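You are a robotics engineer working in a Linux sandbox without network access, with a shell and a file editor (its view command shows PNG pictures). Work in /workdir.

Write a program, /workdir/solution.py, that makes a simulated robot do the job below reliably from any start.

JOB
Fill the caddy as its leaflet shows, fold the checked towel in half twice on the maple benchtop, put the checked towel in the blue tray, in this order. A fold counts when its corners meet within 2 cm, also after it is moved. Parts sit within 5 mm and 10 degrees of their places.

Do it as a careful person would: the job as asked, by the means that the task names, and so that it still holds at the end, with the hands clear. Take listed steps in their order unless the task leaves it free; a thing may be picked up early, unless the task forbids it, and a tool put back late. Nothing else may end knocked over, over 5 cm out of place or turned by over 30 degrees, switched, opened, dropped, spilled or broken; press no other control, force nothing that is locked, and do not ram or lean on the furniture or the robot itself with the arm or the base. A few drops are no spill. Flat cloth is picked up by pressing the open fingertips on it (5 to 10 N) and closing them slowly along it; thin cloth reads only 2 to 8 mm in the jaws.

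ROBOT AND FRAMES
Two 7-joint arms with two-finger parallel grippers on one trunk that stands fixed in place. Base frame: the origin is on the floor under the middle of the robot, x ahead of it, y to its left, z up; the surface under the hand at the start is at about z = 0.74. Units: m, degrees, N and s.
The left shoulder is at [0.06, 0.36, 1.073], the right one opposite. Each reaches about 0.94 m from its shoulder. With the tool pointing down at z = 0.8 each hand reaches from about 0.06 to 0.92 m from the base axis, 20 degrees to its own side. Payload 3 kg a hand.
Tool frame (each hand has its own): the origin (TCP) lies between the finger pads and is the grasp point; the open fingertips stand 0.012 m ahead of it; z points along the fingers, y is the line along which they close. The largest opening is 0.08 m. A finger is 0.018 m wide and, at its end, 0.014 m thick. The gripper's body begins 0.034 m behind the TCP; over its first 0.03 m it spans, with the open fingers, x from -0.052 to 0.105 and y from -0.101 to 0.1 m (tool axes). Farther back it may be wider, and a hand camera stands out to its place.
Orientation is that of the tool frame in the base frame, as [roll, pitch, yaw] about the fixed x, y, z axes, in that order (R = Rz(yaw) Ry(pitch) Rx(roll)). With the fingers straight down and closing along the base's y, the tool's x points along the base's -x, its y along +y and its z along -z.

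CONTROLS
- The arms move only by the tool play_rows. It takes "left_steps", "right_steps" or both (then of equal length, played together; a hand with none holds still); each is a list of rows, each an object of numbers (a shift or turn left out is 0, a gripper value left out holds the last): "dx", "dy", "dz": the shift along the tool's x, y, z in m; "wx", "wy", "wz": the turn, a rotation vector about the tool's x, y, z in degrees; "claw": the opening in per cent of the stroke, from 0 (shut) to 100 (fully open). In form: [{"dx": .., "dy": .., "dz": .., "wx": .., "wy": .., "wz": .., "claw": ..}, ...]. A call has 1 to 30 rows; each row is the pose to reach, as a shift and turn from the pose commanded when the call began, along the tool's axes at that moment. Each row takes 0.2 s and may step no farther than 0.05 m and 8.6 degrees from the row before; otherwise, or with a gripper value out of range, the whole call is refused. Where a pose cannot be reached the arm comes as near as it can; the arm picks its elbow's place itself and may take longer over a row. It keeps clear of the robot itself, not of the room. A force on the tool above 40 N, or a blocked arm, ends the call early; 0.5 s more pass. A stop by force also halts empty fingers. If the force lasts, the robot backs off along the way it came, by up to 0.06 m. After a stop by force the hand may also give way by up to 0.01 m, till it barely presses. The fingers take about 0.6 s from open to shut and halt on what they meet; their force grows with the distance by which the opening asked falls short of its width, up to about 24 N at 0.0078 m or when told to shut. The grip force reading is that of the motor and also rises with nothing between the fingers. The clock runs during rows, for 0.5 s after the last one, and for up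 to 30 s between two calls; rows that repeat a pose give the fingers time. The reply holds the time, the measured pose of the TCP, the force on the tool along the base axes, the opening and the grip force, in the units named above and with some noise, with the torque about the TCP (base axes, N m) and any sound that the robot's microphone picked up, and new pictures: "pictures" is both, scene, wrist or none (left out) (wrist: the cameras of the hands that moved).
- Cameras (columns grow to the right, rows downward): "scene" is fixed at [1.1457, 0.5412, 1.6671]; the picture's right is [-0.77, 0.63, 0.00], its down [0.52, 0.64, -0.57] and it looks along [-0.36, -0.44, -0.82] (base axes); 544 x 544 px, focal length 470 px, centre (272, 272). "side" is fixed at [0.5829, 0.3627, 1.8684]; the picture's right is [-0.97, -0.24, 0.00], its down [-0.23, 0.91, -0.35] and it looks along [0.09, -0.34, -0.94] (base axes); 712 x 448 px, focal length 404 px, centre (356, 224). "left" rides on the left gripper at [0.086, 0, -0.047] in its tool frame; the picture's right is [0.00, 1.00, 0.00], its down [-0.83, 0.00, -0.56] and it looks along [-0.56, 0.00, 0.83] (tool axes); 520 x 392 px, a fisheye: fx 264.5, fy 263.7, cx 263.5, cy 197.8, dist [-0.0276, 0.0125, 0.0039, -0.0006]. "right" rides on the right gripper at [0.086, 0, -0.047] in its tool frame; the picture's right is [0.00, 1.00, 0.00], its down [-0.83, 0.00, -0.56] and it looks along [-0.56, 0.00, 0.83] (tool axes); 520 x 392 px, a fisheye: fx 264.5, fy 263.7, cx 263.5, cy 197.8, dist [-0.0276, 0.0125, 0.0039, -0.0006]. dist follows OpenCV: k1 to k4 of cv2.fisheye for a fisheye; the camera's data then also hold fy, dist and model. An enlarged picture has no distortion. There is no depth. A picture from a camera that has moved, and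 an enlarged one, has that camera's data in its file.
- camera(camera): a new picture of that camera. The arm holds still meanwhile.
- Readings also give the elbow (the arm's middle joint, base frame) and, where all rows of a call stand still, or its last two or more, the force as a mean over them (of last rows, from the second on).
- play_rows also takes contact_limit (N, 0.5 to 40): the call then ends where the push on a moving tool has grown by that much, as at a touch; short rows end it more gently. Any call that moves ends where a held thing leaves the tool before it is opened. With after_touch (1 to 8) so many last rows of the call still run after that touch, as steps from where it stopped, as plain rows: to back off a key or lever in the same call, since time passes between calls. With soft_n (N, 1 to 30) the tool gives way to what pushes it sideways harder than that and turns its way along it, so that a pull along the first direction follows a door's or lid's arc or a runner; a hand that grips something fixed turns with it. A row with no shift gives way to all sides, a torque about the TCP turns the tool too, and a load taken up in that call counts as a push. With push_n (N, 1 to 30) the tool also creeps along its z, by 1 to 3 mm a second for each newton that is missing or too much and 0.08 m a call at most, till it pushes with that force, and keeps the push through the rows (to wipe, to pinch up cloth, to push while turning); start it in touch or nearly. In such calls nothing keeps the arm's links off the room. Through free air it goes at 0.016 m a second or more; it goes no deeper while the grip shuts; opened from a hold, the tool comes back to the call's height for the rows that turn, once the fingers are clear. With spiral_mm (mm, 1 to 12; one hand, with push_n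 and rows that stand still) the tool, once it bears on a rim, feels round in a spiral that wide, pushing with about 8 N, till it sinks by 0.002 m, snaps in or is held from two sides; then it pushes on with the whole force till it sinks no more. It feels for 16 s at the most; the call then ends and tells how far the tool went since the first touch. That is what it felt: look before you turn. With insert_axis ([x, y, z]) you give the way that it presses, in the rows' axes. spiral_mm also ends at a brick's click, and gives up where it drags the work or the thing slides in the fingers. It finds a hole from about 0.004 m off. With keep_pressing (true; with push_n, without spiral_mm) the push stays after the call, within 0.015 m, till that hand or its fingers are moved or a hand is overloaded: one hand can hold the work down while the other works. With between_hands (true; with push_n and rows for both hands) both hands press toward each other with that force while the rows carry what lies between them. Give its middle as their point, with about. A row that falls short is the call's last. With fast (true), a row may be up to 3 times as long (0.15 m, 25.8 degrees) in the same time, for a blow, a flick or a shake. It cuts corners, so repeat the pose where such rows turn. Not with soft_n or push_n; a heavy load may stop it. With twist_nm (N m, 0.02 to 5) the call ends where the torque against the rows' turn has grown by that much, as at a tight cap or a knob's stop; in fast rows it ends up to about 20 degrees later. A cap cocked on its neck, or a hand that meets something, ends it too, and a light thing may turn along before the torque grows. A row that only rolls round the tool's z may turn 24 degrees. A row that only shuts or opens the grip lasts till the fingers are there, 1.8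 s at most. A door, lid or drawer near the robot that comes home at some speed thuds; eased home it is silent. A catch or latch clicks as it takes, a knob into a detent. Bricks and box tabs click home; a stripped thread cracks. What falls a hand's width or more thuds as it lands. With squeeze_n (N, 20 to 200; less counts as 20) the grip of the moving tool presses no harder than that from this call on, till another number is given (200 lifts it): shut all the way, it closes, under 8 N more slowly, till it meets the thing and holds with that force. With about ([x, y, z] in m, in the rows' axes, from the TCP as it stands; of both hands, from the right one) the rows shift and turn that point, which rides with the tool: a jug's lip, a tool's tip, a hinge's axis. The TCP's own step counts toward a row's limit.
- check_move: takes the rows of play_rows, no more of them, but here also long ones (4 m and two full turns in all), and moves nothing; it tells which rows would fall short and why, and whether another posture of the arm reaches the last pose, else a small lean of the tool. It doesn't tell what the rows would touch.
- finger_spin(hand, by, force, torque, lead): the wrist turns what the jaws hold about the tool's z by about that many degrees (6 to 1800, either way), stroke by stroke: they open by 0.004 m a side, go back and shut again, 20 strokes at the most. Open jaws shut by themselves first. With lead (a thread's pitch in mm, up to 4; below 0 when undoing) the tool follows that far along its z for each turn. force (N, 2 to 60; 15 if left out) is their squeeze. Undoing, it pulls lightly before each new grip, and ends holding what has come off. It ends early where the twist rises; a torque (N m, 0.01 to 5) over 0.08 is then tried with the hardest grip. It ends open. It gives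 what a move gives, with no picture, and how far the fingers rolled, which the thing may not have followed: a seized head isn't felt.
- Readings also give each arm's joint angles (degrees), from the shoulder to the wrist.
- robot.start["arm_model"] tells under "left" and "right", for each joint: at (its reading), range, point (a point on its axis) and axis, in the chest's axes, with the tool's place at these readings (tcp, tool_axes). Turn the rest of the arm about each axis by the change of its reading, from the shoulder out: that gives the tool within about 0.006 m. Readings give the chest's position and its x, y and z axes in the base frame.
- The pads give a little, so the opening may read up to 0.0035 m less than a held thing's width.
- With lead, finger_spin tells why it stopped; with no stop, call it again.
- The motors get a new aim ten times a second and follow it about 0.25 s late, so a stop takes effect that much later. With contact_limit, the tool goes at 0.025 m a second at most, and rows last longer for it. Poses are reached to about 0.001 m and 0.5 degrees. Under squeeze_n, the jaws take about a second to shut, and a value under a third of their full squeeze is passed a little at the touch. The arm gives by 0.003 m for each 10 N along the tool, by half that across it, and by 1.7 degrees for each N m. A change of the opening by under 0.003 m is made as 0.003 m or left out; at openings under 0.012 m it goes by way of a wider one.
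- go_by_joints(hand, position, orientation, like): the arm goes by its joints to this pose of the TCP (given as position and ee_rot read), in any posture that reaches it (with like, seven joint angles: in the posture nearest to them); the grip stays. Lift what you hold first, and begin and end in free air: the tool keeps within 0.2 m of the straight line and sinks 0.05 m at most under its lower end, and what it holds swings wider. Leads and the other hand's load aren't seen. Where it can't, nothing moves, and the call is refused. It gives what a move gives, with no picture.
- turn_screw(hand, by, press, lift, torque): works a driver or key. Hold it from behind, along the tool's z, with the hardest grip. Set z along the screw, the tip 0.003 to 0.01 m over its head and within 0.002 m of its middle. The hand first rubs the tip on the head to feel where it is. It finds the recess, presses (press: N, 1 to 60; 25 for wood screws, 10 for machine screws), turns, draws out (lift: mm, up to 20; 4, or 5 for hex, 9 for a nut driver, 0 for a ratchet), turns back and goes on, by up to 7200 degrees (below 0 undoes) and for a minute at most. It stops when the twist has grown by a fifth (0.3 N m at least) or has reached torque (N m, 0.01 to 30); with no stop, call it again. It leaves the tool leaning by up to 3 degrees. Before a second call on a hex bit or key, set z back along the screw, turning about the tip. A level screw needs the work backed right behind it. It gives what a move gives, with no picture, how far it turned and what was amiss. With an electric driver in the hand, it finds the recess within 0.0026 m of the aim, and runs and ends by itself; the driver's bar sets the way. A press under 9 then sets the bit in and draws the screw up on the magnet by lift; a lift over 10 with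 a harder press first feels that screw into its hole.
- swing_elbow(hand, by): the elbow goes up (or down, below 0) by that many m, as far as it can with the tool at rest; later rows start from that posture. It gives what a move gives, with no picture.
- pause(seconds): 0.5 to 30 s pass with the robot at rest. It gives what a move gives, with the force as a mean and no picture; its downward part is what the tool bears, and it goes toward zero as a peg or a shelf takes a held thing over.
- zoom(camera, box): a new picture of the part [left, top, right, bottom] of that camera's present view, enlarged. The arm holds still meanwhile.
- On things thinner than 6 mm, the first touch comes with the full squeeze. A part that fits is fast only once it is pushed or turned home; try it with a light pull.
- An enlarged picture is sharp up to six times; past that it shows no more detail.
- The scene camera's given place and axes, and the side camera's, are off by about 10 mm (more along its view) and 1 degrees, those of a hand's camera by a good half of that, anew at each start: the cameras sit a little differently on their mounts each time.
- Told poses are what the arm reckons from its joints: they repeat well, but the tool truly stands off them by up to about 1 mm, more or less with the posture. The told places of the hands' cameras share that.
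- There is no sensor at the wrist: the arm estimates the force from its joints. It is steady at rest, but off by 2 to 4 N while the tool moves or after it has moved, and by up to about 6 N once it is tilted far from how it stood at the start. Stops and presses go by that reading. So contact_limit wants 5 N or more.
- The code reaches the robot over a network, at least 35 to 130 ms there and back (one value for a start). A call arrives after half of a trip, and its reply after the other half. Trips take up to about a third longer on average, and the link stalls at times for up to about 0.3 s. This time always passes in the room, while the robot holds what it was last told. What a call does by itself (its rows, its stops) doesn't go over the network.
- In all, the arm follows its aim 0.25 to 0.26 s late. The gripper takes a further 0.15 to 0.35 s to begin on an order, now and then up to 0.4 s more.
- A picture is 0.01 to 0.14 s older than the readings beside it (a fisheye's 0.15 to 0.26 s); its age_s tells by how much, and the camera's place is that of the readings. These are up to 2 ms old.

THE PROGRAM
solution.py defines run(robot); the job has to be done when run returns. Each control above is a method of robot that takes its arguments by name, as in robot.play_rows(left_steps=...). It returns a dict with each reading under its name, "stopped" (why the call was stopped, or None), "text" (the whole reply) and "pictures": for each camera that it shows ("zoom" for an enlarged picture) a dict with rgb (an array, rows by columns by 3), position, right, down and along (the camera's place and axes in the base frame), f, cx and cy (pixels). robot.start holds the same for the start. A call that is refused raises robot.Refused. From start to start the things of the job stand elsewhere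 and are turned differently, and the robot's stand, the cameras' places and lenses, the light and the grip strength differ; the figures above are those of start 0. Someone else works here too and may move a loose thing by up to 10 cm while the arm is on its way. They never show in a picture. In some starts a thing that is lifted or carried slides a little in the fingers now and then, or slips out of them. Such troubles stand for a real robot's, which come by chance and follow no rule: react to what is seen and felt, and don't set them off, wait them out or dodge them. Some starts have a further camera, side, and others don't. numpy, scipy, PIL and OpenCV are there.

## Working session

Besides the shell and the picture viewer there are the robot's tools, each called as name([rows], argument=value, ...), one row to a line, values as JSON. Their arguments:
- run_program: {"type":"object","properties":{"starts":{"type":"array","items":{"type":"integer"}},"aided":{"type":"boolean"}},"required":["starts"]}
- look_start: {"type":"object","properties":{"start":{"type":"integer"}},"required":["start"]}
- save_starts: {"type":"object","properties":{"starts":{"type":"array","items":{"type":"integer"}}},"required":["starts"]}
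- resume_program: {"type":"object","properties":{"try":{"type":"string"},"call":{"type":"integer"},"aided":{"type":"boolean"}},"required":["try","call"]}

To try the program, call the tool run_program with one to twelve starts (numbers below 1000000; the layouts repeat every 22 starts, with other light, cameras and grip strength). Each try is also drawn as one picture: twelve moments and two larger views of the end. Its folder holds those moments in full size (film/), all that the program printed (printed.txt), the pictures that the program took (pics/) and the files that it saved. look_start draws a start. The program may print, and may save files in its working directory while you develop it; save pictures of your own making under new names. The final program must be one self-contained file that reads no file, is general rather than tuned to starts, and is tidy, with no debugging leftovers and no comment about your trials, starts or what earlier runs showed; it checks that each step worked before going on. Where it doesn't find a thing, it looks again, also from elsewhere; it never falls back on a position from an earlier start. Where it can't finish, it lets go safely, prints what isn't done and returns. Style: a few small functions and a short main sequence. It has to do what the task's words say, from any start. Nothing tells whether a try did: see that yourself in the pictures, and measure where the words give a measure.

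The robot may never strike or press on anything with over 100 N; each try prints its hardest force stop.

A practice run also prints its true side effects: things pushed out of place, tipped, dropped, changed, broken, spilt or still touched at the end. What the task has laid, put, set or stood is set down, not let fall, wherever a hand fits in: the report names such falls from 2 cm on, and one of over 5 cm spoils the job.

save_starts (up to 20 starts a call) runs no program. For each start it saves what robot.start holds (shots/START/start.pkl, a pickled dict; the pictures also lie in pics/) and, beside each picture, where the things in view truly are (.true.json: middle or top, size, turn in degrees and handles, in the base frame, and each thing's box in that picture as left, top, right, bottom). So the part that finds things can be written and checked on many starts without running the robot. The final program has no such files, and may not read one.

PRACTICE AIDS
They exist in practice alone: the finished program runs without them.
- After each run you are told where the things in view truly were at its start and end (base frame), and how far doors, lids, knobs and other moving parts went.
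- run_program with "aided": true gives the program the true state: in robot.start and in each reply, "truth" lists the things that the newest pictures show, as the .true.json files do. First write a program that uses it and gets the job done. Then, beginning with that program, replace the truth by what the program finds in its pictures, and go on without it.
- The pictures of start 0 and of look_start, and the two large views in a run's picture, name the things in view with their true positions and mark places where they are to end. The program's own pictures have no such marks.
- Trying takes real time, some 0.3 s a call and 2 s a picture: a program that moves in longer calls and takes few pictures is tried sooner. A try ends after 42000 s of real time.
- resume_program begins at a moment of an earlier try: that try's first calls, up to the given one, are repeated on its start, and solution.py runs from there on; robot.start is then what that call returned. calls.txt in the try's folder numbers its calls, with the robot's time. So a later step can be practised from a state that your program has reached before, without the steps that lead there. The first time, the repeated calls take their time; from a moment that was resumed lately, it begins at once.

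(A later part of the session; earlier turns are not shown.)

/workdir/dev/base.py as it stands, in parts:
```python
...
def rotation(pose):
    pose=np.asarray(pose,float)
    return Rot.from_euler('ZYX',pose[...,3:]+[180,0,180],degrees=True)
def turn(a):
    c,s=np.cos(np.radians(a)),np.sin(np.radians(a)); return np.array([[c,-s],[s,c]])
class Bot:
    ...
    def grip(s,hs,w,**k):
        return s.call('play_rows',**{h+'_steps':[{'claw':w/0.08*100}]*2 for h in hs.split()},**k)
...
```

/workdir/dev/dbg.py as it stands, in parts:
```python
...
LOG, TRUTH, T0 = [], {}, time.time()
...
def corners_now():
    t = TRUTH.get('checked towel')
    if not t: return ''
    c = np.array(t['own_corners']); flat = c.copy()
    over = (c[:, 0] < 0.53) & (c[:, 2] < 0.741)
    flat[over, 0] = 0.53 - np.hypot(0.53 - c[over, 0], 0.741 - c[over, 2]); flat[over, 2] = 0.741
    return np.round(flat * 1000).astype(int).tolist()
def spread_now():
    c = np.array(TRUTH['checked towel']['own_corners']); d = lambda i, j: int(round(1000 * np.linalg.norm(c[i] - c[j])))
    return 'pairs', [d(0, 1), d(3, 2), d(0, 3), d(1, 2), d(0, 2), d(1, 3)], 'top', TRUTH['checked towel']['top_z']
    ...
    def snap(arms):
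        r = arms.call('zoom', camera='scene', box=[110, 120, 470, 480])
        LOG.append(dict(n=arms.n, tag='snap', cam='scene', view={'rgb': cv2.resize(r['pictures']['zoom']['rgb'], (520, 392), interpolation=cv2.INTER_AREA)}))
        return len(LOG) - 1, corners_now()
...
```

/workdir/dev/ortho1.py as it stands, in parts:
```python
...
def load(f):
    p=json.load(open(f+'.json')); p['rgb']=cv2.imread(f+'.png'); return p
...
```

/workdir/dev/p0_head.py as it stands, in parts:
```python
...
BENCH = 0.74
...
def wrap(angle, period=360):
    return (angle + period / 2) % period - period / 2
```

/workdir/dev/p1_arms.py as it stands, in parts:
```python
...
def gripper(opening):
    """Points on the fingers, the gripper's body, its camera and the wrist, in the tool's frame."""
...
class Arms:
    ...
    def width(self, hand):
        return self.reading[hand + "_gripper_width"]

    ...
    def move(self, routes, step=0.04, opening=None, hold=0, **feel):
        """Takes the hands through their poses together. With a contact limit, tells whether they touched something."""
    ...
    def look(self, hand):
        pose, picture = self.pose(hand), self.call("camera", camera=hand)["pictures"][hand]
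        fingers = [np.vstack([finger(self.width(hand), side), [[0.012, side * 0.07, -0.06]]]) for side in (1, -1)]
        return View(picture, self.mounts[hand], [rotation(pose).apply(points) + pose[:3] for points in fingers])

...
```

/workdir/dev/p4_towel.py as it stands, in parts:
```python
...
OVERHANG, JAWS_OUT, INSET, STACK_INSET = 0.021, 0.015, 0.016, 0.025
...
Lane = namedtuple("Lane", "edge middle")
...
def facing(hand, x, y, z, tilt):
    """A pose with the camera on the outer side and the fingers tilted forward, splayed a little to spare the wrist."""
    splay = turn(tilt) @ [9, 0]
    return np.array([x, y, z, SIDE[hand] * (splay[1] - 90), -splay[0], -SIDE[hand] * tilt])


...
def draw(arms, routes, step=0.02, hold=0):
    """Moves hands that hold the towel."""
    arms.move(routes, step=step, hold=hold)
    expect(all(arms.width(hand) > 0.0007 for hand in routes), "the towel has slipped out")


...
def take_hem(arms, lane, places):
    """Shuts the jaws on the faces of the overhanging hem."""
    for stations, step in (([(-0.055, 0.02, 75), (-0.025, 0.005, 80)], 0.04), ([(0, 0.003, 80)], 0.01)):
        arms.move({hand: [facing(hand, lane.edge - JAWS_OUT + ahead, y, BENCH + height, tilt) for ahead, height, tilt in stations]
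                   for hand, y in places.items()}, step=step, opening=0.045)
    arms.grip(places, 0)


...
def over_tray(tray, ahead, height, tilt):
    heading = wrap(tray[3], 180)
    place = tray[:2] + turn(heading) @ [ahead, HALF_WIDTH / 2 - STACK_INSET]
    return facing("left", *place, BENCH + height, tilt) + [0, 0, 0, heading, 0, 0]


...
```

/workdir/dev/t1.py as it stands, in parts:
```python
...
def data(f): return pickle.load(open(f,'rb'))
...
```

```bash
cd /workdir/dev; for f in mk.sh dbg.py x6.py res.py x5.py x8.py top.py dm.py sum.sh; do echo "--- $f"; cat $f; done; ls ../runs/063_start120 ../runs/063_start120/* | head -40; tail -30 ../runs/063_start120/note.txt
```

```text
--- mk.sh
#!/bin/bash
# mk.sh [x-file]: no argument = final program; else logging + that experiment
cd /workdir/dev
if [ -z "$1" ]; then cat p[0-9]_*.py > ../solution.py; else cat p[0-9]_*.py dbg.py "$@" > ../solution.py; fi
python -c "import ast;ast.parse(open('../solution.py').read())"; wc -l ../solution.py
--- dbg.py
# ---------------- development logging ----------------
import pickle, time, functools
np.set_printoptions(precision=3, suppress=True, linewidth=200)
LOG, TRUTH, T0 = [], {}, time.time()
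NAMES={'mustard pot':'wholegrain mustard pot','cayenne tin':'cayenne tin','cornstarch shaker':'cornstarch shaker','salt shaker':'small salt shaker','tablespoon':'tablespoon scoop','teaspoon':'teaspoon scoop','caddy':'seasoning caddy','tray':'blue tray'}
NOTE = open('note.txt', 'w')
def note(*a):
    print(*a, file=NOTE, flush=True)
_call = Arms.call
def _logged(self, control, **k):
    import sys
    r = _call(self, control, **k)
    self.n = getattr(self, 'n', 0) + 1
    global ARMS; ARMS = self
    tr = r.get('truth') or []
    for t in (tr['things'] if isinstance(tr, dict) else tr): TRUTH[t['name']] = t
    who = []; f = sys._getframe(1)
    while f and len(who) < 6:
        if f.f_code.co_name not in ('wrapped', 'move', 'look', '<listcomp>', '<dictcomp>', '<genexpr>'): who.append(f.f_code.co_name)
        f = f.f_back
    if control == 'camera':
        h = k['camera']
        LOG.append(dict(n=self.n, tag=who[0], who=who, cam=h, view=r['pictures'][h], truth=dict(TRUTH), pos=self.reading[h+'_position'], rot=self.reading[h+'_ee_rot'], width=self.width(h), mount=self.mounts[h], reading={a: b for a, b in self.reading.items() if a not in ('pictures', 'truth', 'text')}))
        note(self.n, 'look', len(LOG) - 1, h, who[:2])
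        if who[0] in ('fold_sideways', 'lay_in_tray'): note('   seen', len(LOG) - 1, corners_now())
    elif r.get('stopped') or 'spiral_mm' in k or 'push_n' in k:
        note(self.n, r['t'], who[:2], (r.get('stopped') or '')[:110], r['text'][:400] if 'spiral_mm' in k else '')
    return r
Arms.call = _logged
def trace(name, show):
    inner = globals()[name]
    def wrapped(*a, **k):
        try: r = inner(*a, **k)
        except Mishap as m:
            note('   !!', name, m); raise
        note('  ', name, *show(r, *a)); return r
    globals()[name] = wrapped
def versus(name, s):
    t = TRUTH.get(NAMES[name])
    if not t or s is None: return ''
    c = placed(np.array([0, 0, t['size'][2] / 2]), s)
    return 'err', ((c - t['centre']) * 1000).round(1).tolist(), round(wrap(s[3] - t['yaw'], SHAPES[name].symmetry), 1), t['tilt']
_fit = fit
def fit(*a, **k):
    global LASTQ
    r = _fit(*a, **k); LASTQ = round(r.quality, 2); return r
trace('locate', lambda r, spots, name, views: (name, r, spots.get(name), round(_fit(SHAPES[name], spots[name], views).quality, 2) if name in spots else '', *versus(name, spots.get(name))))
trace('confirm', lambda r, arms, name, spot: (name, LASTQ, ((r - spot)[:4] * [1000, 1000, 1000, 1]).round(1), *versus(name, r)))
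trace('plan_move', lambda r, spots, name: (name, gripping(spots[name], r.pick), gripping(r.goal, r.put)))
trace('lower', lambda r, arms, *a: (round(r * 1000, 1), arms.width('right')))
def logged_run(job):
    def run(robot):
        try: job(robot)
        finally:
            pickle.dump(LOG, open('data.pkl', 'wb')); print('real', round(time.time() - T0), 'sim', ARMS.reading['t'])
    return run
def corners_now():
    t = TRUTH.get('checked towel')
    if not t: return ''
    c = np.array(t['own_corners']); flat = c.copy()
    over = (c[:, 0] < 0.53) & (c[:, 2] < 0.741)
    flat[over, 0] = 0.53 - np.hypot(0.53 - c[over, 0], 0.741 - c[over, 2]); flat[over, 2] = 0.741
    return np.round(flat * 1000).astype(int).tolist()
def spread_now():
    c = np.array(TRUTH['checked towel']['own_corners']); d = lambda i, j: int(round(1000 * np.linalg.norm(c[i] - c[j])))
    return 'pairs', [d(0, 1), d(3, 2), d(0, 3), d(1, 2), d(0, 2), d(1, 3)], 'top', TRUTH['checked towel']['top_z']
if 'front_corner' in globals():
    trace('front_corner', lambda r, *a: ((r * 1000).round(1), corners_now()))
    trace('outermost', lambda r, *a: ((r * 1000).round(1), corners_now()))
    trace('free_lane', lambda r, *a: (np.array(r),))
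    trace('pinch', lambda r, arms, hand, pose, *a: (r, pose, arms.width(hand)))
    def snap(arms):
        r = arms.call('zoom', camera='scene', box=[110, 120, 470, 480])
        LOG.append(dict(n=arms.n, tag='snap', cam='scene', view={'rgb': cv2.resize(r['pictures']['zoom']['rgb'], (520, 392), interpolation=cv2.INTER_AREA)}))
        return len(LOG) - 1, corners_now()
    trace('draw', lambda r, arms, *a: (arms.reading['t'], arms.width('left'), arms.width('right'), *(snap(arms) if SNAP else ())))
SNAP = False
--- x6.py
for _n in ('spread', 'fold_forward', 'fold_sideways', 'lay_in_tray'):
    trace(_n, lambda r, arms, *a: (snap(arms)[0], 'call', arms.n, arms.reading['t'], *spread_now(), corners_now()) if TRUTH else ('call', arms.n))
trace('fill_caddy', lambda r, arms: ('call', arms.n, arms.reading['t'], r, arms.mounts['right'].round(5).tolist()))
trace('find_tray', lambda r, arms: ('call', arms.n, r, LASTQ, arms.mounts['left'].round(5).tolist()))
run = logged_run(run)
--- res.py
# res.py RUN STAGE [extra x-file]: harness that goes on from a stage (0 spread, 1 fold 1, 2 fold 2, 3 tray) of a logged run
import sys,re,subprocess
L=open(f'/workdir/runs/{sys.argv[1]}/note.txt').read().split('\n'); stage=int(sys.argv[2])
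def at(key): return next((i for i,l in enumerate(L) if l.strip().startswith(key)),None)
def vecs(l): return [[float(x) for x in v.replace(',',' ').split()] for v in re.findall(r'\[([^\[\]]*)\]',l)]
caddy,right=vecs(L[at('fill_caddy call')]); tray,left=vecs(L[at('find_tray call')]); lane=vecs(L[at('free_lane')])[0]
def fronts(key,n): return [[x/1000 for x in vecs(l)[0]] for l in L[:at(key)] if l.strip().startswith('front_corner')][-n:] if at(key) else [None]*n
u=fronts('fold_forward',2); c=fronts('fold_sideways',1)[0]
open('/workdir/dev/xr.py','w').write(f'''
def run(robot):
    arms = Arms(robot); arms.mounts = dict(left=np.array({left}), right=np.array({right}))
    tray, lane, under, corner = np.array({tray}), Lane(*{lane}), dict(left=np.array({u[0]}), right=np.array({u[1]})), np.array({c})
    try:
        if {stage} <= 0: spread(arms, lane)
        if {stage} <= 1: under = fold_forward(arms, lane)
        if {stage} <= 2: corner = fold_sideways(arms, lane, under)
        lay_in_tray(arms, lane, corner, tray)
    except Mishap as m: print('FAILED', m)
''')
subprocess.run(['/workdir/dev/mk.sh','xr.py',*sys.argv[3:],'x6.py'])
for l in L:
    if ' call ' in l: print(l[:40])
--- x5.py
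ROUNDS = 6
SEED = {0.377: {'salt shaker': [0.681, -0.201, 0, 0, 0, 0]}, 0.391: {'cornstarch shaker': [0.708, -0.437, 0.024, -90, 90, 0]}}
_locate = locate
@logged_run
def run(robot):
    global locate
    arms = Arms(robot); arms.call('zoom', camera='scene', box=[0, 0, 544, 544])
    y = TRUTH['linen tray']['top'][1]; seed = SEED[min(SEED, key=lambda k: abs(k - y))]
    def locate(spots, name, views):
        if name in seed and name not in spots: spots[name] = np.array(seed[name], float)
        return _locate(spots, name, views)
    arms.move({'right': [at_height(arms.pose('right'), 0.98)]}, opening=0.08)
    try: fill_caddy(arms)
    except Mishap as m: print('FAILED', m)
--- x8.py
INSETS, TRIALS = 0.025, [dict(), dict(roll=20, side=0.05), dict(side=0.04)]
def station(tray, ahead, height, tilt, left=0, roll=0):
    p = over_tray(tray, ahead, height, tilt); p[:2] += turn(wrap(tray[3], 180)) @ [0, left]
    R = rotation(p) * Rotation.from_euler('y', roll, degrees=True)
    p[3:] += wrap(R.as_euler('ZYX', degrees=True) - [180, 0, 180] - p[3:]); return p
@logged_run
def run(robot):
    global STACK_INSET
    STACK_INSET = INSETS
    arms = Arms(robot); arms.mounts['left'] = np.array([-0.00366, 0.00159, -0.00244, -0.00352, -0.00669, -0.00312])
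    tray, lane, y = np.array([0.713, 0.406, 0, 2.215, 0, 0]), Lane(0.529, 0.036), 0.1967 - STACK_INSET
    def tell(tag): arms.look('left'); print(tag, len(LOG) - 1, spread_now()[1], corners_now(), arms.width('left'))
    take_hem(arms, lane, {"left": y})
    draw_hem(arms, {"left": [lane.edge, y]}, [(0.02, 0.07, 55), (0.07, 0.16, 25), (0.13, 0.26, 5)])
    for n, t in enumerate(TRIALS):
        roll, side = t.get('roll', 0), t.get('side', 0)
        draw(arms, {"left": [station(tray, 0, 0.27, 20, -side, roll)]}, step=0.03, hold=3); tell('hang')
        stations = [(0.075, 0.25, 40, -side, roll), (0.075, 0.18, 40, -side, roll), (0.015, 0.125, 25, -side * 0.6, roll * 0.6), (-0.045, 0.065, 25, -side * 0.2, roll * 0.2), (-0.075, 0.028, 25, 0, 0)]
        draw(arms, {"left": [station(tray, *s) for s in stations[:3]]}, step=0.013); tell('mid')
        draw(arms, {"left": [station(tray, *s) for s in stations[3:]]}, step=0.013); tell('low')
    arms.grip(["left"], 0.03)
    arms.move({"left": [over_tray(tray, -0.095, 0.06, 25), over_tray(tray, -0.05, 0.24, 5)]}, step=0.012, hold=2); tell('end')
--- top.py
# top.py run:index[:z] ... -> view/m.png, rectified around the towel, 2 px/mm, ticks 20 mm (up = +x, left = +y)
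exec(open('/workdir/dev/t12.py').read())
ims=[]
for a in sys.argv[1:]:
    r,i,*z=a.split(':'); (v,),D=views_of(r,[int(i)]); d=D[int(i)]; t=d['truth']['checked towel']; c=t['centre']; z=float(z[0]) if z else 0.006
    g=field(c[0]-0.13,c[0]+0.13,c[1]-0.11,c[1]+0.11,0.0005)[::-1,::-1]
    px=v.pixels(np.insert(g,2,BENCH+z,-1)).astype(np.float32); im=cv2.remap(np.ascontiguousarray(d['view']['rgb'][...,::-1]),px,None,cv2.INTER_CUBIC)
    im=np.clip(im*(170/np.percentile(im,90)),0,255).astype(np.uint8)
    im[::40,::4]=im[::4,::40]=(0,255,255); cv2.putText(im,a[:3]+a[9:],(4,14),0,0.5,(255,255,255),1); ims.append(im)
while len(ims)>4 and len(ims)%4: ims.append(ims[0]*0)
cv2.imwrite('view/m.png',np.vstack([np.hstack(ims[i:i+4]) for i in range(0,len(ims),4)]))
--- dm.py
import sys,pickle,cv2,numpy as np
# dm.py run tags cols size
D=pickle.load(open(f'runs/{sys.argv[1]}/data.pkl','rb')); tags=sys.argv[2].split(','); cols,size=int(sys.argv[3]),int(sys.argv[4])
ims=[]
for i,d in enumerate(D):
    if d['tag'] in tags or str(i) in tags:
        im=cv2.resize(np.ascontiguousarray(d['view']['rgb'][...,::-1]),(size,size*392//520),interpolation=cv2.INTER_AREA); cv2.putText(im,f"{i} {d['tag']} {d.get('k') or d['cam']}",(4,14),0,0.5,(0,255,255),1); ims.append(im)
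while len(ims)%cols: ims.append(ims[0]*0)
cv2.imwrite('view/m.png',np.vstack([np.hstack(ims[i:i+cols]) for i in range(0,len(ims),cols)]))
--- sum.sh
#!/bin/bash
for d in /workdir/runs/$1_*; do echo "== $(basename $d) $(cat $d/printed.txt | tr '\n' ' ' | cut -c1-400)"; awk '/^   lower/{printf "%s ",$2} END{print ""}' $d/note.txt; grep -E '!!|False|^tray|spiral|left the tool' $d/note.txt | cut -c1-200; echo "surveys: $(grep -c 'locate caddy' $d/note.txt)"; done
../runs/063_start120/calls.txt
../runs/063_start120/data.pkl
../runs/063_start120/film.png
../runs/063_start120/note.txt
../runs/063_start120/printed.txt
../runs/063_start120/solution.py

../runs/063_start120:
calls.txt
data.pkl
film.png
note.txt
printed.txt
solution.py
2 look 0 left ['see_corner', 'fold_sideways']
   front_corner [506.6 197.3] [[508, -121, 741], [514, -114, 741], [507, 200, 741], [512, 193, 741]]
4 look 1 right ['see_corner', 'fold_sideways']
   front_corner [ 512.5 -120.5] [[508, -121, 741], [514, -114, 741], [507, 200, 741], [512, 193, 741]]
9 look 2 left ['pinch_corner', 'fold_sideways']
   outermost [ 700. -110.] [[508, -121, 743], [513, -114, 744], [507, 200, 741], [512, 193, 741]]
11 look 3 left ['pinch_corner', 'fold_sideways']
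   outermost [ 702. -112.] [[508, -121, 743], [514, -114, 744], [507, 200, 741], [512, 193, 741]]
13 357.9 ['pinch', 'pinch_corner'] stopped in row 5 (left hand): the force on the tool changed by as much as was asked; the commanded pose now li 
14 361.7 ['pinch', 'pinch_corner']  
   pinch True [   0.69    -0.11     0.756 -180.       0.       5.   ] 0.0019
   draw 373.4 0.0019 0.0025
25 look 4 left ['see_corner', 'fold_sideways']
   front_corner [491.5 201.7] [[493, 199, 741], [499, 193, 741], [506, 203, 741], [510, 195, 741]]
   fold_sideways 5 call 26 396.8 pairs [9, 10, 19, 13, 14, 12] top 0.766 [[493, 199, 741], [499, 193, 741], [506, 203, 741], [510, 195, 741]]
   draw 405.4 0.0043 0.0127
   draw 408.6 0.0043 0.0127
32 look 6 left ['lay_in_tray', 'run']
   seen 6 [[621, 480, 1021], [620, 474, 1014], [619, 484, 1007], [620, 476, 1002]]
   draw 417.2 0.0043 0.0127
37 look 7 left ['lay_in_tray', 'run']
   seen 7 [[604, 477, 747], [608, 471, 747], [610, 480, 745], [613, 472, 745]]
   lay_in_tray 8 call 38 423.5 pairs [7, 9, 10, 9, 7, 5] top 0.777 [[604, 477, 747], [608, 471, 747], [610, 480, 745], [613, 472, 745]]
```

```bash
cd /workdir; python dev/dm.py 063_start120 see_corner,lay_in_tray,snap 3 500
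```

```text
(no output)
```

View /workdir/view/m.png

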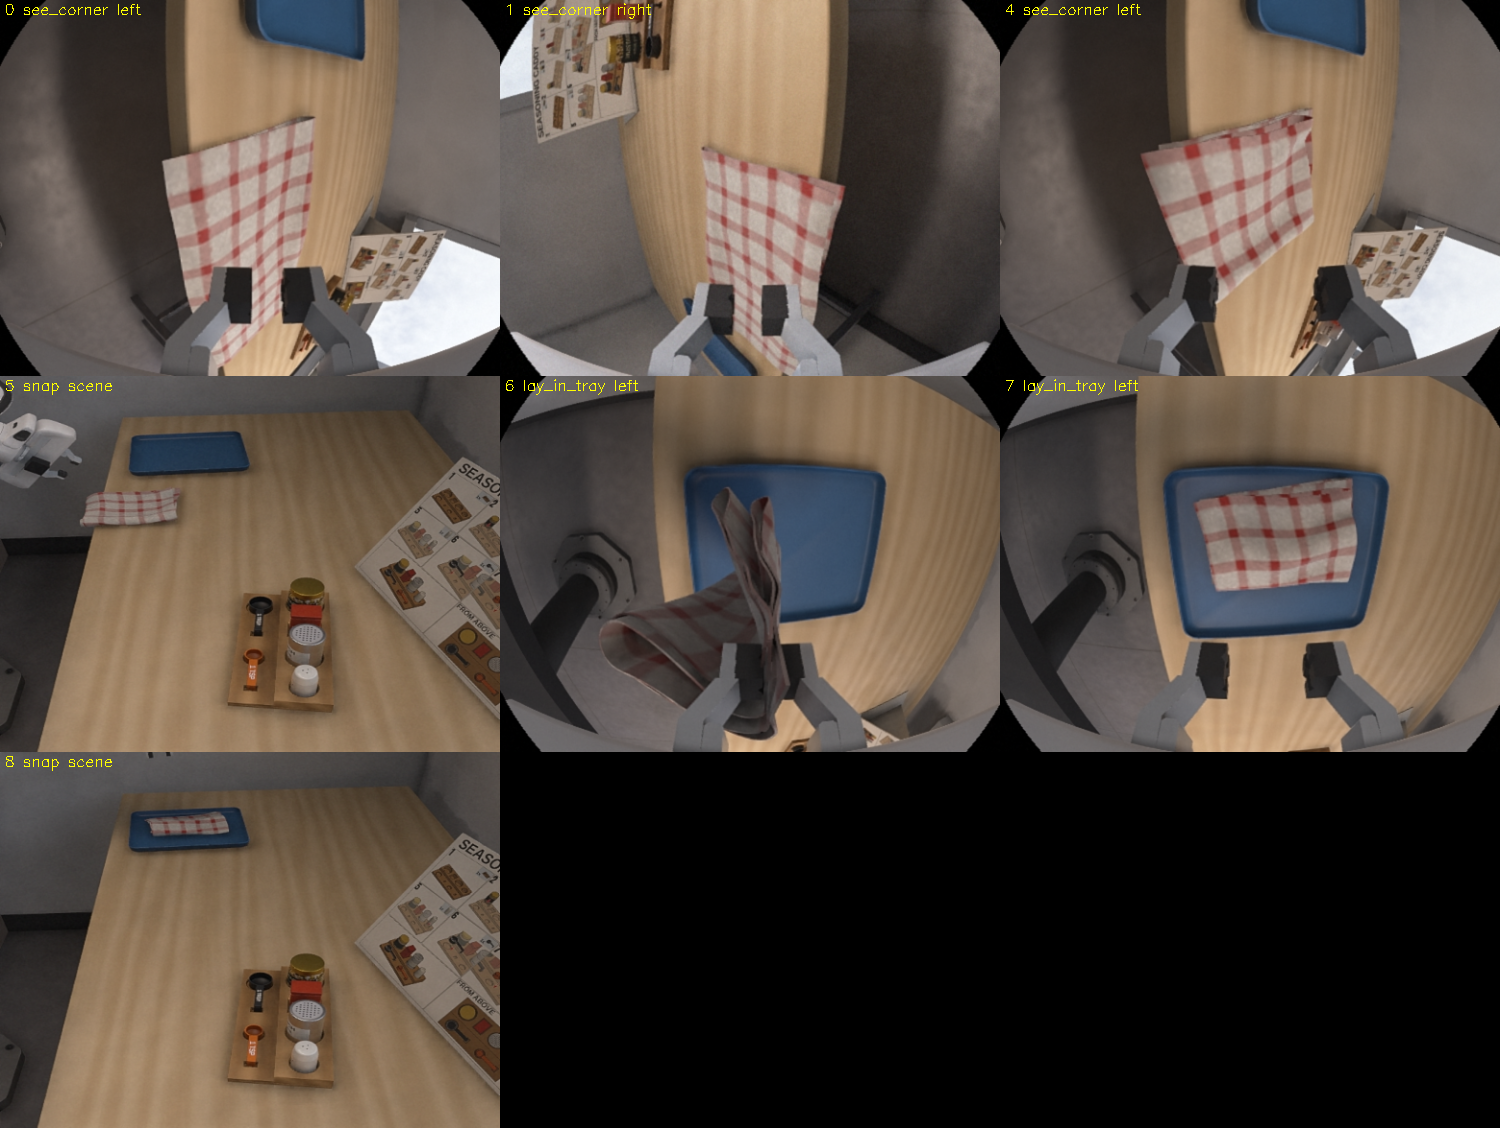

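```bash
cd /workdir; cat dev/t12.py; python dev/top.py 063_start120:4:0.008 063_start120:7:0.012 062_start120:9:0.012; cat runs/062_start120/printed.txt
```

```text
import sys,glob,pickle
exec(''.join(open(f).read() for f in sorted(glob.glob('/workdir/dev/p[0-9]_*.py'))))
np.set_printoptions(precision=3, suppress=True, linewidth=200)
def views_of(run, idx):
    D=pickle.load(open(f'/workdir/runs/{run}/data.pkl','rb')); out=[]
    for i in idx:
        d=D[i]; R=Rotation.from_euler('xyz',d['rot'],degrees=True)
        f=[np.vstack([finger(d['width'], side), [[0.012, side * 0.07, -0.06]]]) for side in (1, -1)]
        out.append(View(d['view'],d['mount'],[R.apply(p)+d['pos'] for p in f]))
    return out,D
NAMES={'mustard pot':'wholegrain mustard pot','cayenne tin':'cayenne tin','cornstarch shaker':'cornstarch shaker','salt shaker':'small salt shaker','tablespoon':'tablespoon scoop','teaspoon':'teaspoon scoop','caddy':'seasoning caddy'}
def true_spots(d):
    return {n:np.r_[d['truth'][t]['centre'][:2],0,d['truth'][t]['yaw'],0,0] for n,t in NAMES.items() if t in d['truth']}
def errs(spots,T):
    return {n[:4]:((spots[n]-T[n])[:2]*1000).round(1).tolist() for n in spots}
hang 0 [7, 9, 8, 10, 5, 2] [[710, 485, 1021], [709, 480, 1016], [706, 486, 1023], [707, 479, 1017]] 0.0043
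mid 1 [7, 9, 8, 10, 4, 3] [[722, 484, 875], [723, 479, 870], [718, 485, 876], [720, 478, 870]] 0.0043
low 2 [7, 10, 9, 10, 7, 4] [[636, 481, 780], [634, 477, 775], [629, 483, 781], [631, 475, 775]] 0.005
hang 3 [8, 10, 10, 10, 8, 4] [[711, 429, 1027], [708, 426, 1020], [703, 429, 1028], [705, 424, 1020]] 0.0043
mid 4 [9, 9, 10, 10, 7, 4] [[725, 451, 881], [723, 448, 873], [718, 452, 881], [720, 446, 874]] 0.0043
low 5 [10, 9, 12, 9, 10, 3] [[639, 480, 782], [633, 477, 775], [629, 483, 781], [630, 476, 775]] 0.005
hang 6 [11, 9, 13, 10, 13, 3] [[719, 443, 1020], [711, 441, 1012], [707, 447, 1019], [708, 440, 1013]] 0.0043
mid 7 [10, 10, 12, 10, 11, 4] [[729, 459, 878], [723, 456, 870], [718, 462, 877], [720, 454, 871]] 0.0043
low 8 [10, 10, 12, 10, 12, 4] [[641, 480, 781], [634, 478, 774], [630, 484, 781], [631, 476, 775]] 0.005
end 9 [6, 7, 10, 14, 10, 12] [[614, 480, 751], [619, 477, 749], [606, 482, 746], [608, 475, 745]] 0.0298
real 963 sim 445.9
```

View /workdir/view/m.png

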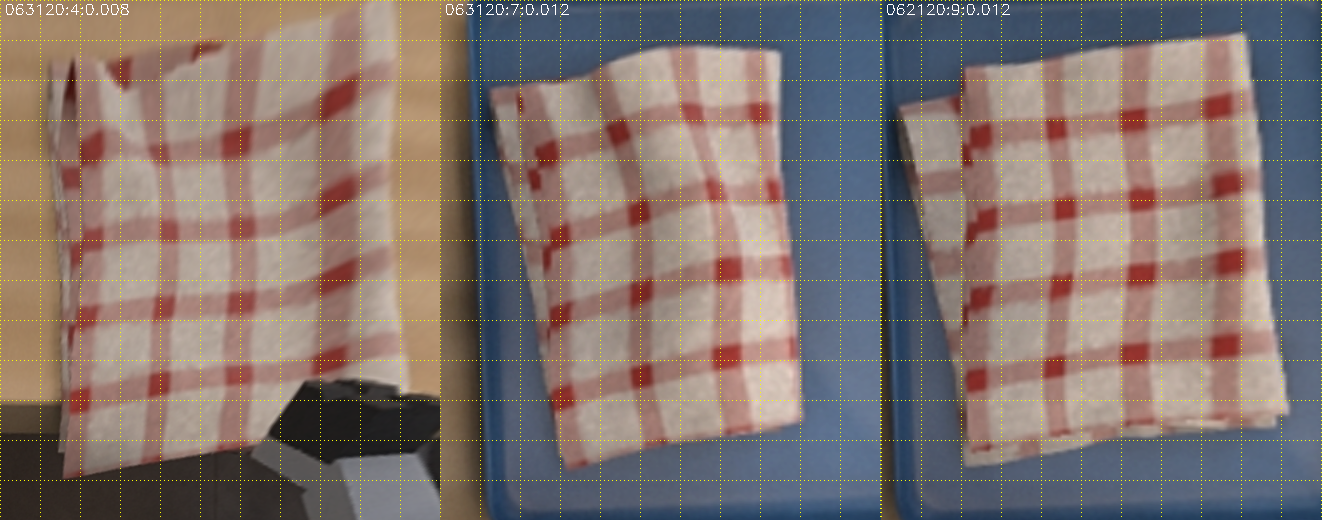

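```bash
cd /workdir; sed -n '186,196p' runs/063_start120/calls.txt | cut -c1-150; wc -l runs/063_start120/calls.txt
cat > dev/x9.py <<'E'
def skewed(place, heading, back, height, tilt, skew, diagonal=30):
    p = facing("left", *place + turn(heading - diagonal) @ [back, 0], BENCH + height, tilt) + [0, 0, 0, heading - skew, 0, 0]
    R = rotation(p) * Rotation.from_euler('y', skew, degrees=True)
    p[3:] += wrap(R.as_euler('ZYX', degrees=True) - [180, 0, 180] - p[3:]); return p
TRIALS = [
  dict(diagonal=30, st=[(0.17, 0.25, 30, 30), (0.17, 0.2, 30, 30), (0.1, 0.14, 25, 30), (0.035, 0.07, 25, 15), (0, 0.028, 25, 0)]),
  dict(diagonal=20, st=[(0.16, 0.25, 35, 20), (0.16, 0.19, 35, 20), (0.095, 0.135, 25, 20), (0.033, 0.068, 25, 10), (0, 0.028, 25, 0)]),
  dict(diagonal=30, st=[(0.17, 0.25, 15, 30), (0.17, 0.21, 15, 30), (0.1, 0.14, 15, 30), (0.035, 0.07, 15, 25), (0, 0.028, 15, 15)]),
]
@logged_run
def run(robot):
    arms = Arms(robot); arms.mounts['left'] = np.array([-0.00366, 0.00159, -0.00244, -0.00352, -0.00669, -0.00312])
    tray, lane, y = np.array([0.713, 0.406, 0, 2.215, 0, 0]), Lane(0.529, 0.036), 0.2017 - STACK_INSET
    def tell(tag): arms.look('left'); snap(arms); print(tag, len(LOG) - 2, spread_now()[1], corners_now(), arms.width('left'), arms.reading['left_joint angles'])
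    take_hem(arms, lane, {"left": y})
    draw(arms, {"left": [skewed(np.array([lane.edge, y]), 0, *s) for s in [(0.02, 0.07, 55, 30), (0.08, 0.17, 25, 30), (0.15, 0.28, 5, 30)]]}); tell('lift')
    end = over_tray(tray, -0.075, 0, 0)[:2]
    for n, t in enumerate(TRIALS):
        st = [skewed(end, tray[3], *s, t['diagonal']) for s in t['st']]
        draw(arms, {"left": [skewed(end, tray[3], 0.08, 0.28, 5, 30)]}, step=0.03, hold=3); tell('hang')
        draw(arms, {"left": st[:3]}, step=0.013); tell('mid')
        draw(arms, {"left": st[3:]}, step=0.013); tell('low')
        if n < len(TRIALS) - 1: draw(arms, {"left": st[::-1][1:3]}, step=0.03)
    arms.grip(["left"], 0.03)
    arms.move({"left": [over_tray(tray, -0.095, 0.06, 25), over_tray(tray, -0.05, 0.24, 5)]}, step=0.012, hold=2); tell('end')
E
dev/mk.sh x9.py
python - <<'E'
import glob
exec(''.join(open(f).read() for f in sorted(glob.glob('/workdir/dev/p[0-9]_*.py'))))
exec(open('/workdir/dev/x9.py').read().split('@logged')[0])
np.set_printoptions(precision=3,suppress=True)
print(facing('left',0.53,0.17,0.743,80), rotation(facing('left',0.53,0.17,0.743,80)).apply([0,0,1]))
for s in [(0,0.003,80,30),(0.02, 0.07, 55, 30), (0.08, 0.17, 25, 30), (0.15, 0.28, 5, 30)]+TRIALS[0]['st']+TRIALS[2]['st']:
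    p=skewed(np.array([0.53,0.17]),0,*s); print(s,p,rotation(p).apply([0,0,1]), (rotation(p).apply(gripper(0.005))+p[:3])[:,2].min()-BENCH)
E
```

```text
186 381.9 s play_rows
187 387.7 s play_rows
188 392.1 s go_by_joints
189 396.8 s go_by_joints
190 396.9 s camera
191 397.1 s zoom
192 398.9 s play_rows
193 400.1 s play_rows
194 401.4 s play_rows
195 405.4 s play_rows
196 408.6 s play_rows
203 runs/063_start120/calls.txt
1031 ../solution.py
[  0.53    0.17    0.743 -81.137  -1.563 -80.   ] [ 0.972  0.156 -0.174]
(0, 0.003, 80, 30) [  0.53    0.17    0.743 -81.438  -6.339 -82.095] [ 0.977  0.162 -0.137] -0.09289445231490556
(0.02, 0.07, 55, 30) [  0.547   0.16    0.81  -86.545 -21.318 -61.134] [ 0.864  0.228 -0.45 ] -0.0031995305111243155
(0.08, 0.17, 25, 30) [   0.599    0.13     0.91  -101.275  -34.851  -30.649] [ 0.596  0.382 -0.706] 0.14131243929344983
(0.15, 0.28, 5, 30) [   0.66     0.095    1.02  -116.009  -38.827   -6.345] [ 0.373  0.512 -0.774] 0.26301853637906625
(0.17, 0.25, 30, 30) [  0.677   0.085   0.99  -98.132 -33.124 -36.264] [ 0.648  0.353 -0.675] 0.2130381535134992
(0.17, 0.2, 30, 30) [  0.677   0.085   0.94  -98.132 -33.124 -36.264] [ 0.648  0.353 -0.675] 0.16303815351349915
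(0.1, 0.14, 25, 30) [   0.617    0.12     0.88  -101.275  -34.851  -30.649] [ 0.596  0.382 -0.706] 0.1113124392934498
(0.035, 0.07, 25, 15) [  0.56    0.153   0.81  -94.437 -21.669 -26.754] [ 0.474  0.294 -0.83 ] 0.04936490724756426
(0, 0.028, 25, 0) [  0.53    0.17    0.768 -86.196  -8.157 -25.   ] [ 0.413  0.156 -0.897] 0.008912851423675705
(0.17, 0.25, 15, 30) [   0.677    0.085    0.99  -108.287  -37.467  -18.805] [ 0.487  0.446 -0.751] 0.23067944593180212
(0.17, 0.21, 15, 30) [   0.677    0.085    0.95  -108.287  -37.467  -18.805] [ 0.487  0.446 -0.751] 0.19067944593180208
(0.1, 0.14, 15, 30) [   0.617    0.12     0.88  -108.287  -37.467  -18.805] [ 0.487  0.446 -0.751] 0.12067944593180213
(0.035, 0.07, 15, 25) [   0.56     0.153    0.81  -105.2    -32.719  -17.704] [ 0.428  0.417 -0.801] 0.0507555194798488
(0, 0.028, 15, 15) [  0.53    0.17    0.768 -98.493 -23.149 -16.156] [ 0.331  0.332 -0.883] 0.009249220403335423
```

resume_program(try="063_start120", call=191, aided=true)

```text
start 120: the program ran to its end; ended at 451 s after 39 calls; force stops 0; side effects: none; picture: runs/064_start120/film.png
truly, at the start (base frame, m): seasoning caddy middle [0.854, -0.351, 0.753], turned -99.0 degrees; wholegrain mustard pot middle [0.697, -0.291, 0.778], turned -103.0 degrees; cayenne tin middle [0.721, -0.172, 0.779], turned -51.0 degrees; cornstarch shaker middle [0.711, -0.374, 0.783], turned -102.0 degrees; small salt shaker middle [0.793, -0.12, 0.774], turned -110.0 degrees; tablespoon scoop middle [0.61, -0.28, 0.75], turned -79.0 degrees; teaspoon scoop middle [0.629, -0.079, 0.748], turned -57.0 degrees; checked towel middle [0.767, 0.066, 0.745], its own corners [[0.588, 0.21, 0.744], [0.809, 0.107, 0.763], [0.916, -0.11, 0.741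], [0.9, 0.207, 0.741]], 65% lying open; maple benchtop top [0.93, 0.0, 0.74], turned -90.0 degrees; linen tray top [0.713, 0.406, 0.744], turned -87.0 degrees; blue tray middle [0.713, 0.406, 0.75], turned -87.0 degrees
truly, at the end (base frame, m): seasoning caddy middle [0.854, -0.351, 0.753], turned -99.0 degrees; wholegrain mustard pot middle [0.897, -0.266, 0.784], turned -81.0 degrees; cayenne tin middle [0.886, -0.33, 0.785], turned 81.0 degrees; cornstarch shaker middle [0.878, -0.391, 0.789], turned -102.0 degrees; small salt shaker middle [0.868, -0.454, 0.78], turned -108.0 degrees; tablespoon scoop middle [0.825, -0.281, 0.756], turned -98.0 degrees; teaspoon scoop middle [0.805, -0.405, 0.754], turned -98.0 degrees; checked towel middle [0.703, 0.415, 0.749], its own corners [[0.6, 0.477, 0.749], [0.606, 0.472, 0.748], [0.609, 0.485, 0.746], [0.608, 0.48, 0.745]], 26% lying open; maple benchtop top [0.93, 0.0, 0.74], turned -90.0 degrees; linen tray top [0.713, 0.406, 0.744], turned -87.0 degrees; blue tray middle [0.713, 0.406, 0.75], turned -87.0 degrees
lift 0 [9, 9, 20, 13, 16, 13] [[662, 108, 1047], [661, 108, 1038], [667, 119, 1037], [665, 116, 1029]] 0.0043 [-9.8, 30.2, 51.0, 100.6, -65.2, 76.8, -53.9]
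hang 2 [9, 8, 19, 13, 16, 12] [[709, 426, 1050], [708, 425, 1041], [713, 437, 1039], [711, 433, 1032]] 0.0043 [-40.7, 18.3, 44.1, 114.1, -66.4, 49.2, -71.7]
mid 4 [9, 9, 21, 14, 17, 14] [[717, 421, 909], [719, 419, 900], [725, 431, 898], [725, 426, 890]] 0.0043 [-33.3, 33.2, 32.0, 113.7, -104.8, 33.7, -27.6]
low 6 [11, 9, 20, 14, 16, 13] [[628, 476, 790], [629, 469, 782], [630, 481, 775], [632, 474, 770]] 0.0047 [-45.2, 41.8, 30.1, 119.1, -103.2, 18.7, -12.7]
hang 8 [10, 9, 21, 13, 17, 13] [[709, 425, 1050], [707, 425, 1040], [713, 437, 1039], [711, 433, 1031]] 0.0043 [-38.2, 17.4, 41.2, 114.4, -65.3, 48.1, -72.2]
mid 10 [10, 9, 20, 13, 15, 13] [[720, 443, 902], [721, 439, 893], [725, 451, 890], [726, 446, 883]] 0.0043 [-32.9, 33.7, 28.5, 111.8, -90.4, 28.3, -34.0]
low 12 [11, 10, 21, 15, 16, 13] [[628, 478, 790], [630, 470, 782], [631, 483, 775], [633, 475, 770]] 0.0047 [-41.8, 40.8, 26.3, 118.6, -102.3, 16.4, -12.3]
hang 14 [10, 8, 20, 13, 16, 13] [[710, 426, 1049], [708, 425, 1039], [714, 437, 1038], [712, 434, 1031]] 0.0043 [-35.4, 17.0, 38.0, 114.3, -64.5, 47.3, -72.6]
mid 16 [10, 8, 20, 14, 17, 13] [[721, 419, 910], [721, 417, 900], [727, 430, 899], [726, 426, 892]] 0.0043 [-29.5, 32.8, 29.9, 112.4, -91.3, 38.4, -43.5]
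low 18 [10, 8, 20, 13, 16, 13] [[635, 470, 796], [634, 466, 787], [637, 478, 782], [637, 472, 776]] 0.0047 [-35.4, 38.4, 25.0, 119.6, -93.6, 28.2, -30.7]
end 20 [8, 5, 9, 13, 12, 9] [[600, 477, 749], [606, 472, 748], [609, 485, 746], [608, 480, 745]] 0.0304 [-56.7, 21.7, 52.4, 115.0, -34.0, 50.5, -72.8]
real 873 sim 450.9
```

```bash
cd /workdir; python dev/dm.py 064_start120 0,2,4,6,8,10,12,14,16,18,20,21 4 390
```

```text
(no output)
```

View /workdir/view/m.png

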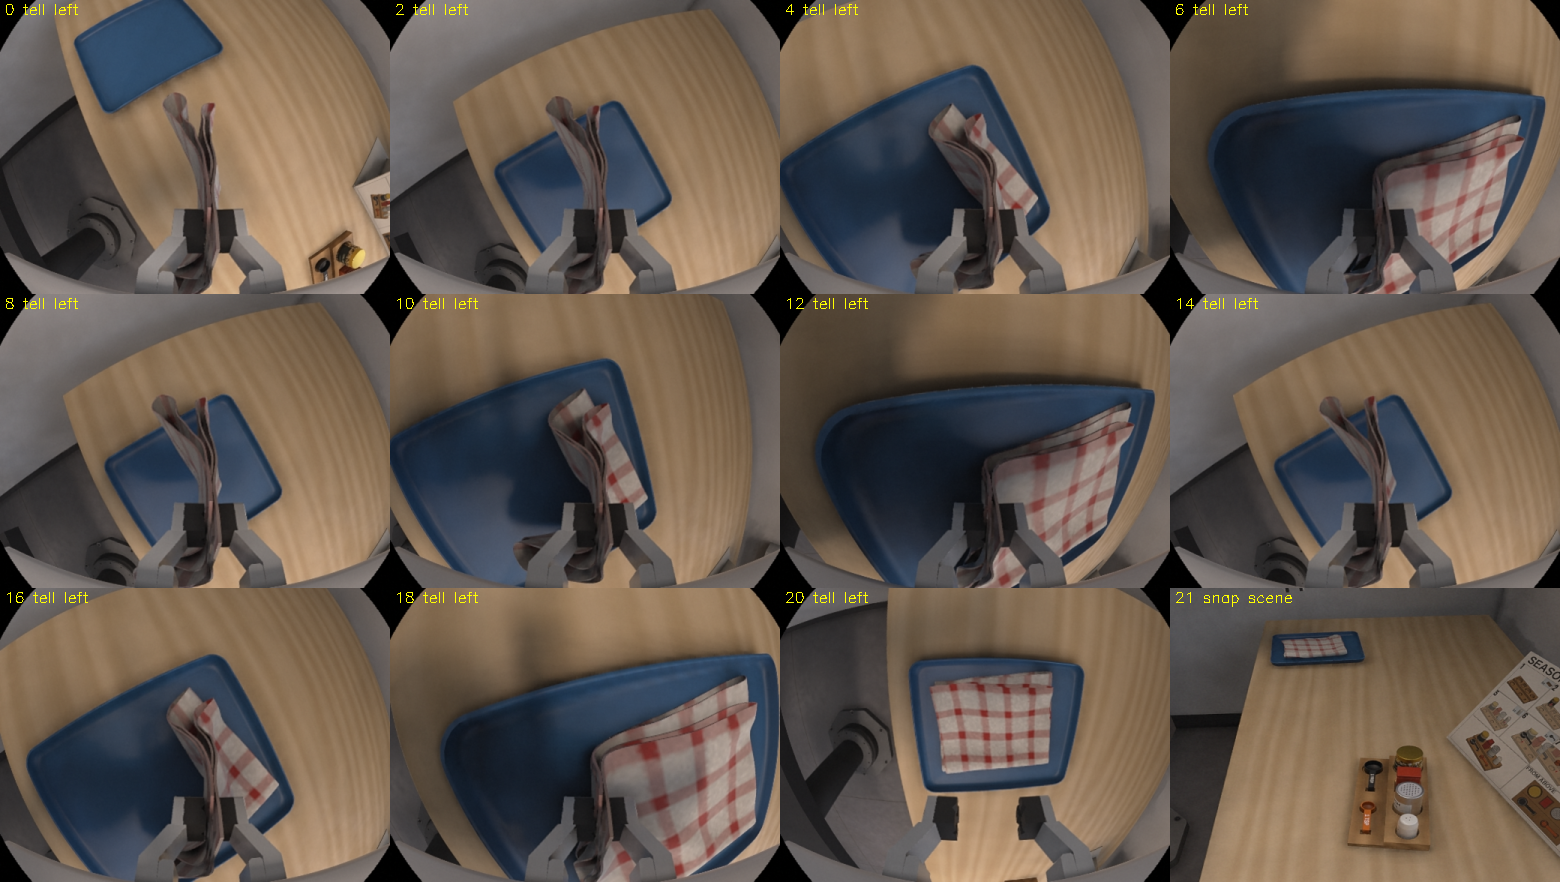

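```bash
cd /workdir; python dev/top.py 064_start120:20:0.010 064_start120:20:0.006; cp view/m.png view/a.png; python - <<'E'
import pickle,cv2,numpy as np
D=pickle.load(open('runs/064_start120/data.pkl','rb'))
ims=[cv2.resize(np.ascontiguousarray(D[i]['view']['rgb'][:150,60:260,::-1]),(440,330),interpolation=cv2.INTER_CUBIC) for i in (7,13,19)]
a=cv2.imread('view/a.png'); r=np.hstack(ims); a=np.pad(a,((0,0),(0,r.shape[1]-a.shape[1]),(0,0)))
cv2.imwrite('view/m.png',np.vstack([a,r]))
E
```

```text
(no output)
```

View /workdir/view/m.png

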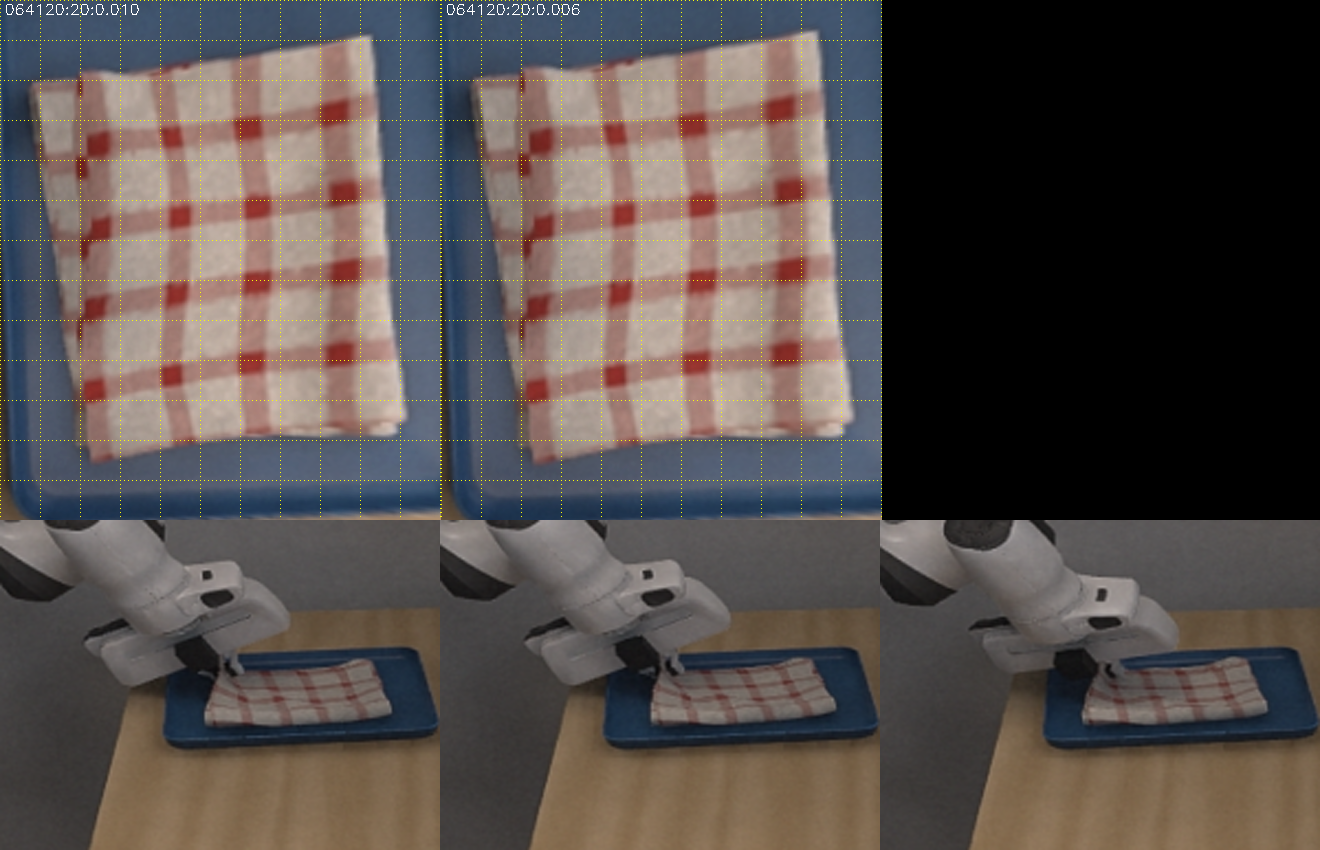

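```bash
cd /workdir
grep -H -E "^   (fold_forward|fold_sideways|lay_in_tray|spread) " runs/0[56]*/note.txt | cut -c1-220
python - <<'E'
import pickle,numpy as np
for r,i in (('060_start120',None),('063_start120',4),('051_start1',None)):
    D=pickle.load(open(f'runs/{r}/data.pkl','rb'))
    for j,d in enumerate(D):
        if d['tag'] in('see_corner',) and 'truth' in d: print(r,j,d['who'][:2],np.round(np.array(d['truth']['checked towel']['own_corners'])*1000).astype(int).tolist())
E
```

```text
runs/060_start120/note.txt:   spread 45 call 145 298.1 pairs [255, 253, 310, 314, 416, 388] top 0.761 [[768, -124, 745], [513, -111, 741], [511, 203, 741], [763, 186, 742]]
runs/060_start120/note.txt:   fold_forward 52 call 165 337.2 pairs [10, 10, 314, 314, 321, 307] top 0.757 [[508, -121, 741], [514, -114, 741], [507, 200, 741], [512, 193, 741]]
runs/060_start120/note.txt:   fold_sideways 58 call 191 398.6 pairs [7, 10, 9, 11, 4, 8] top 0.764 [[504, 196, 741], [510, 192, 741], [502, 198, 741], [507, 190, 741]]
runs/060_start120/note.txt:   lay_in_tray 61 call 203 426.2 pairs [5, 65, 64, 15, 10, 63] top 0.767 [[609, 489, 747], [614, 487, 747], [599, 490, 745], [606, 425, 746]]
runs/063_start120/note.txt:   fold_sideways 5 call 26 396.8 pairs [9, 10, 19, 13, 14, 12] top 0.766 [[493, 199, 741], [499, 193, 741], [506, 203, 741], [510, 195, 741]]
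runs/063_start120/note.txt:   lay_in_tray 8 call 38 423.5 pairs [7, 9, 10, 9, 7, 5] top 0.777 [[604, 477, 747], [608, 471, 747], [610, 480, 745], [613, 472, 745]]
060_start120 46 ['see_corner', 'fold_forward'] [[768, -124, 745], [514, -111, 734], [511, 203, 737], [763, 186, 742]]
060_start120 47 ['see_corner', 'fold_forward'] [[768, -124, 745], [514, -111, 734], [511, 203, 737], [763, 186, 742]]
060_start120 53 ['see_corner', 'fold_sideways'] [[508, -121, 737], [514, -114, 740], [507, 200, 738], [513, 193, 734]]
060_start120 54 ['see_corner', 'fold_sideways'] [[508, -121, 737], [514, -114, 740], [507, 200, 738], [513, 193, 734]]
060_start120 57 ['see_corner', 'fold_sideways'] [[504, 196, 739], [510, 192, 740], [502, 198, 736], [508, 190, 733]]
063_start120 0 ['see_corner', 'fold_sideways'] [[508, -121, 737], [514, -114, 740], [507, 200, 738], [513, 193, 734]]
063_start120 1 ['see_corner', 'fold_sideways'] [[508, -121, 737], [514, -114, 740], [507, 200, 738], [513, 193, 734]]
063_start120 4 ['see_corner', 'fold_sideways'] [[494, 199, 731], [500, 193, 732], [507, 203, 735], [512, 195, 733]]
051_start1 12 ['see_corner', 'fold_forward'] [[800, -103, 741], [516, -96, 735], [509, 218, 735], [771, 147, 742]]
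051_start1 13 ['see_corner', 'fold_forward'] [[800, -103, 741], [516, -96, 735], [509, 218, 735], [771, 147, 742]]
051_start1 19 ['see_corner', 'fold_sideways'] [[510, -104, 734], [515, -98, 738], [507, 217, 739], [510, 209, 735]]
051_start1 20 ['see_corner', 'fold_sideways'] [[510, -104, 734], [515, -98, 738], [507, 217, 739], [510, 209, 735]]
051_start1 27 ['see_corner', 'lay_in_tray'] [[502, 206, 738], [507, 200, 739], [499, 211, 732], [503, 204, 729]]
```

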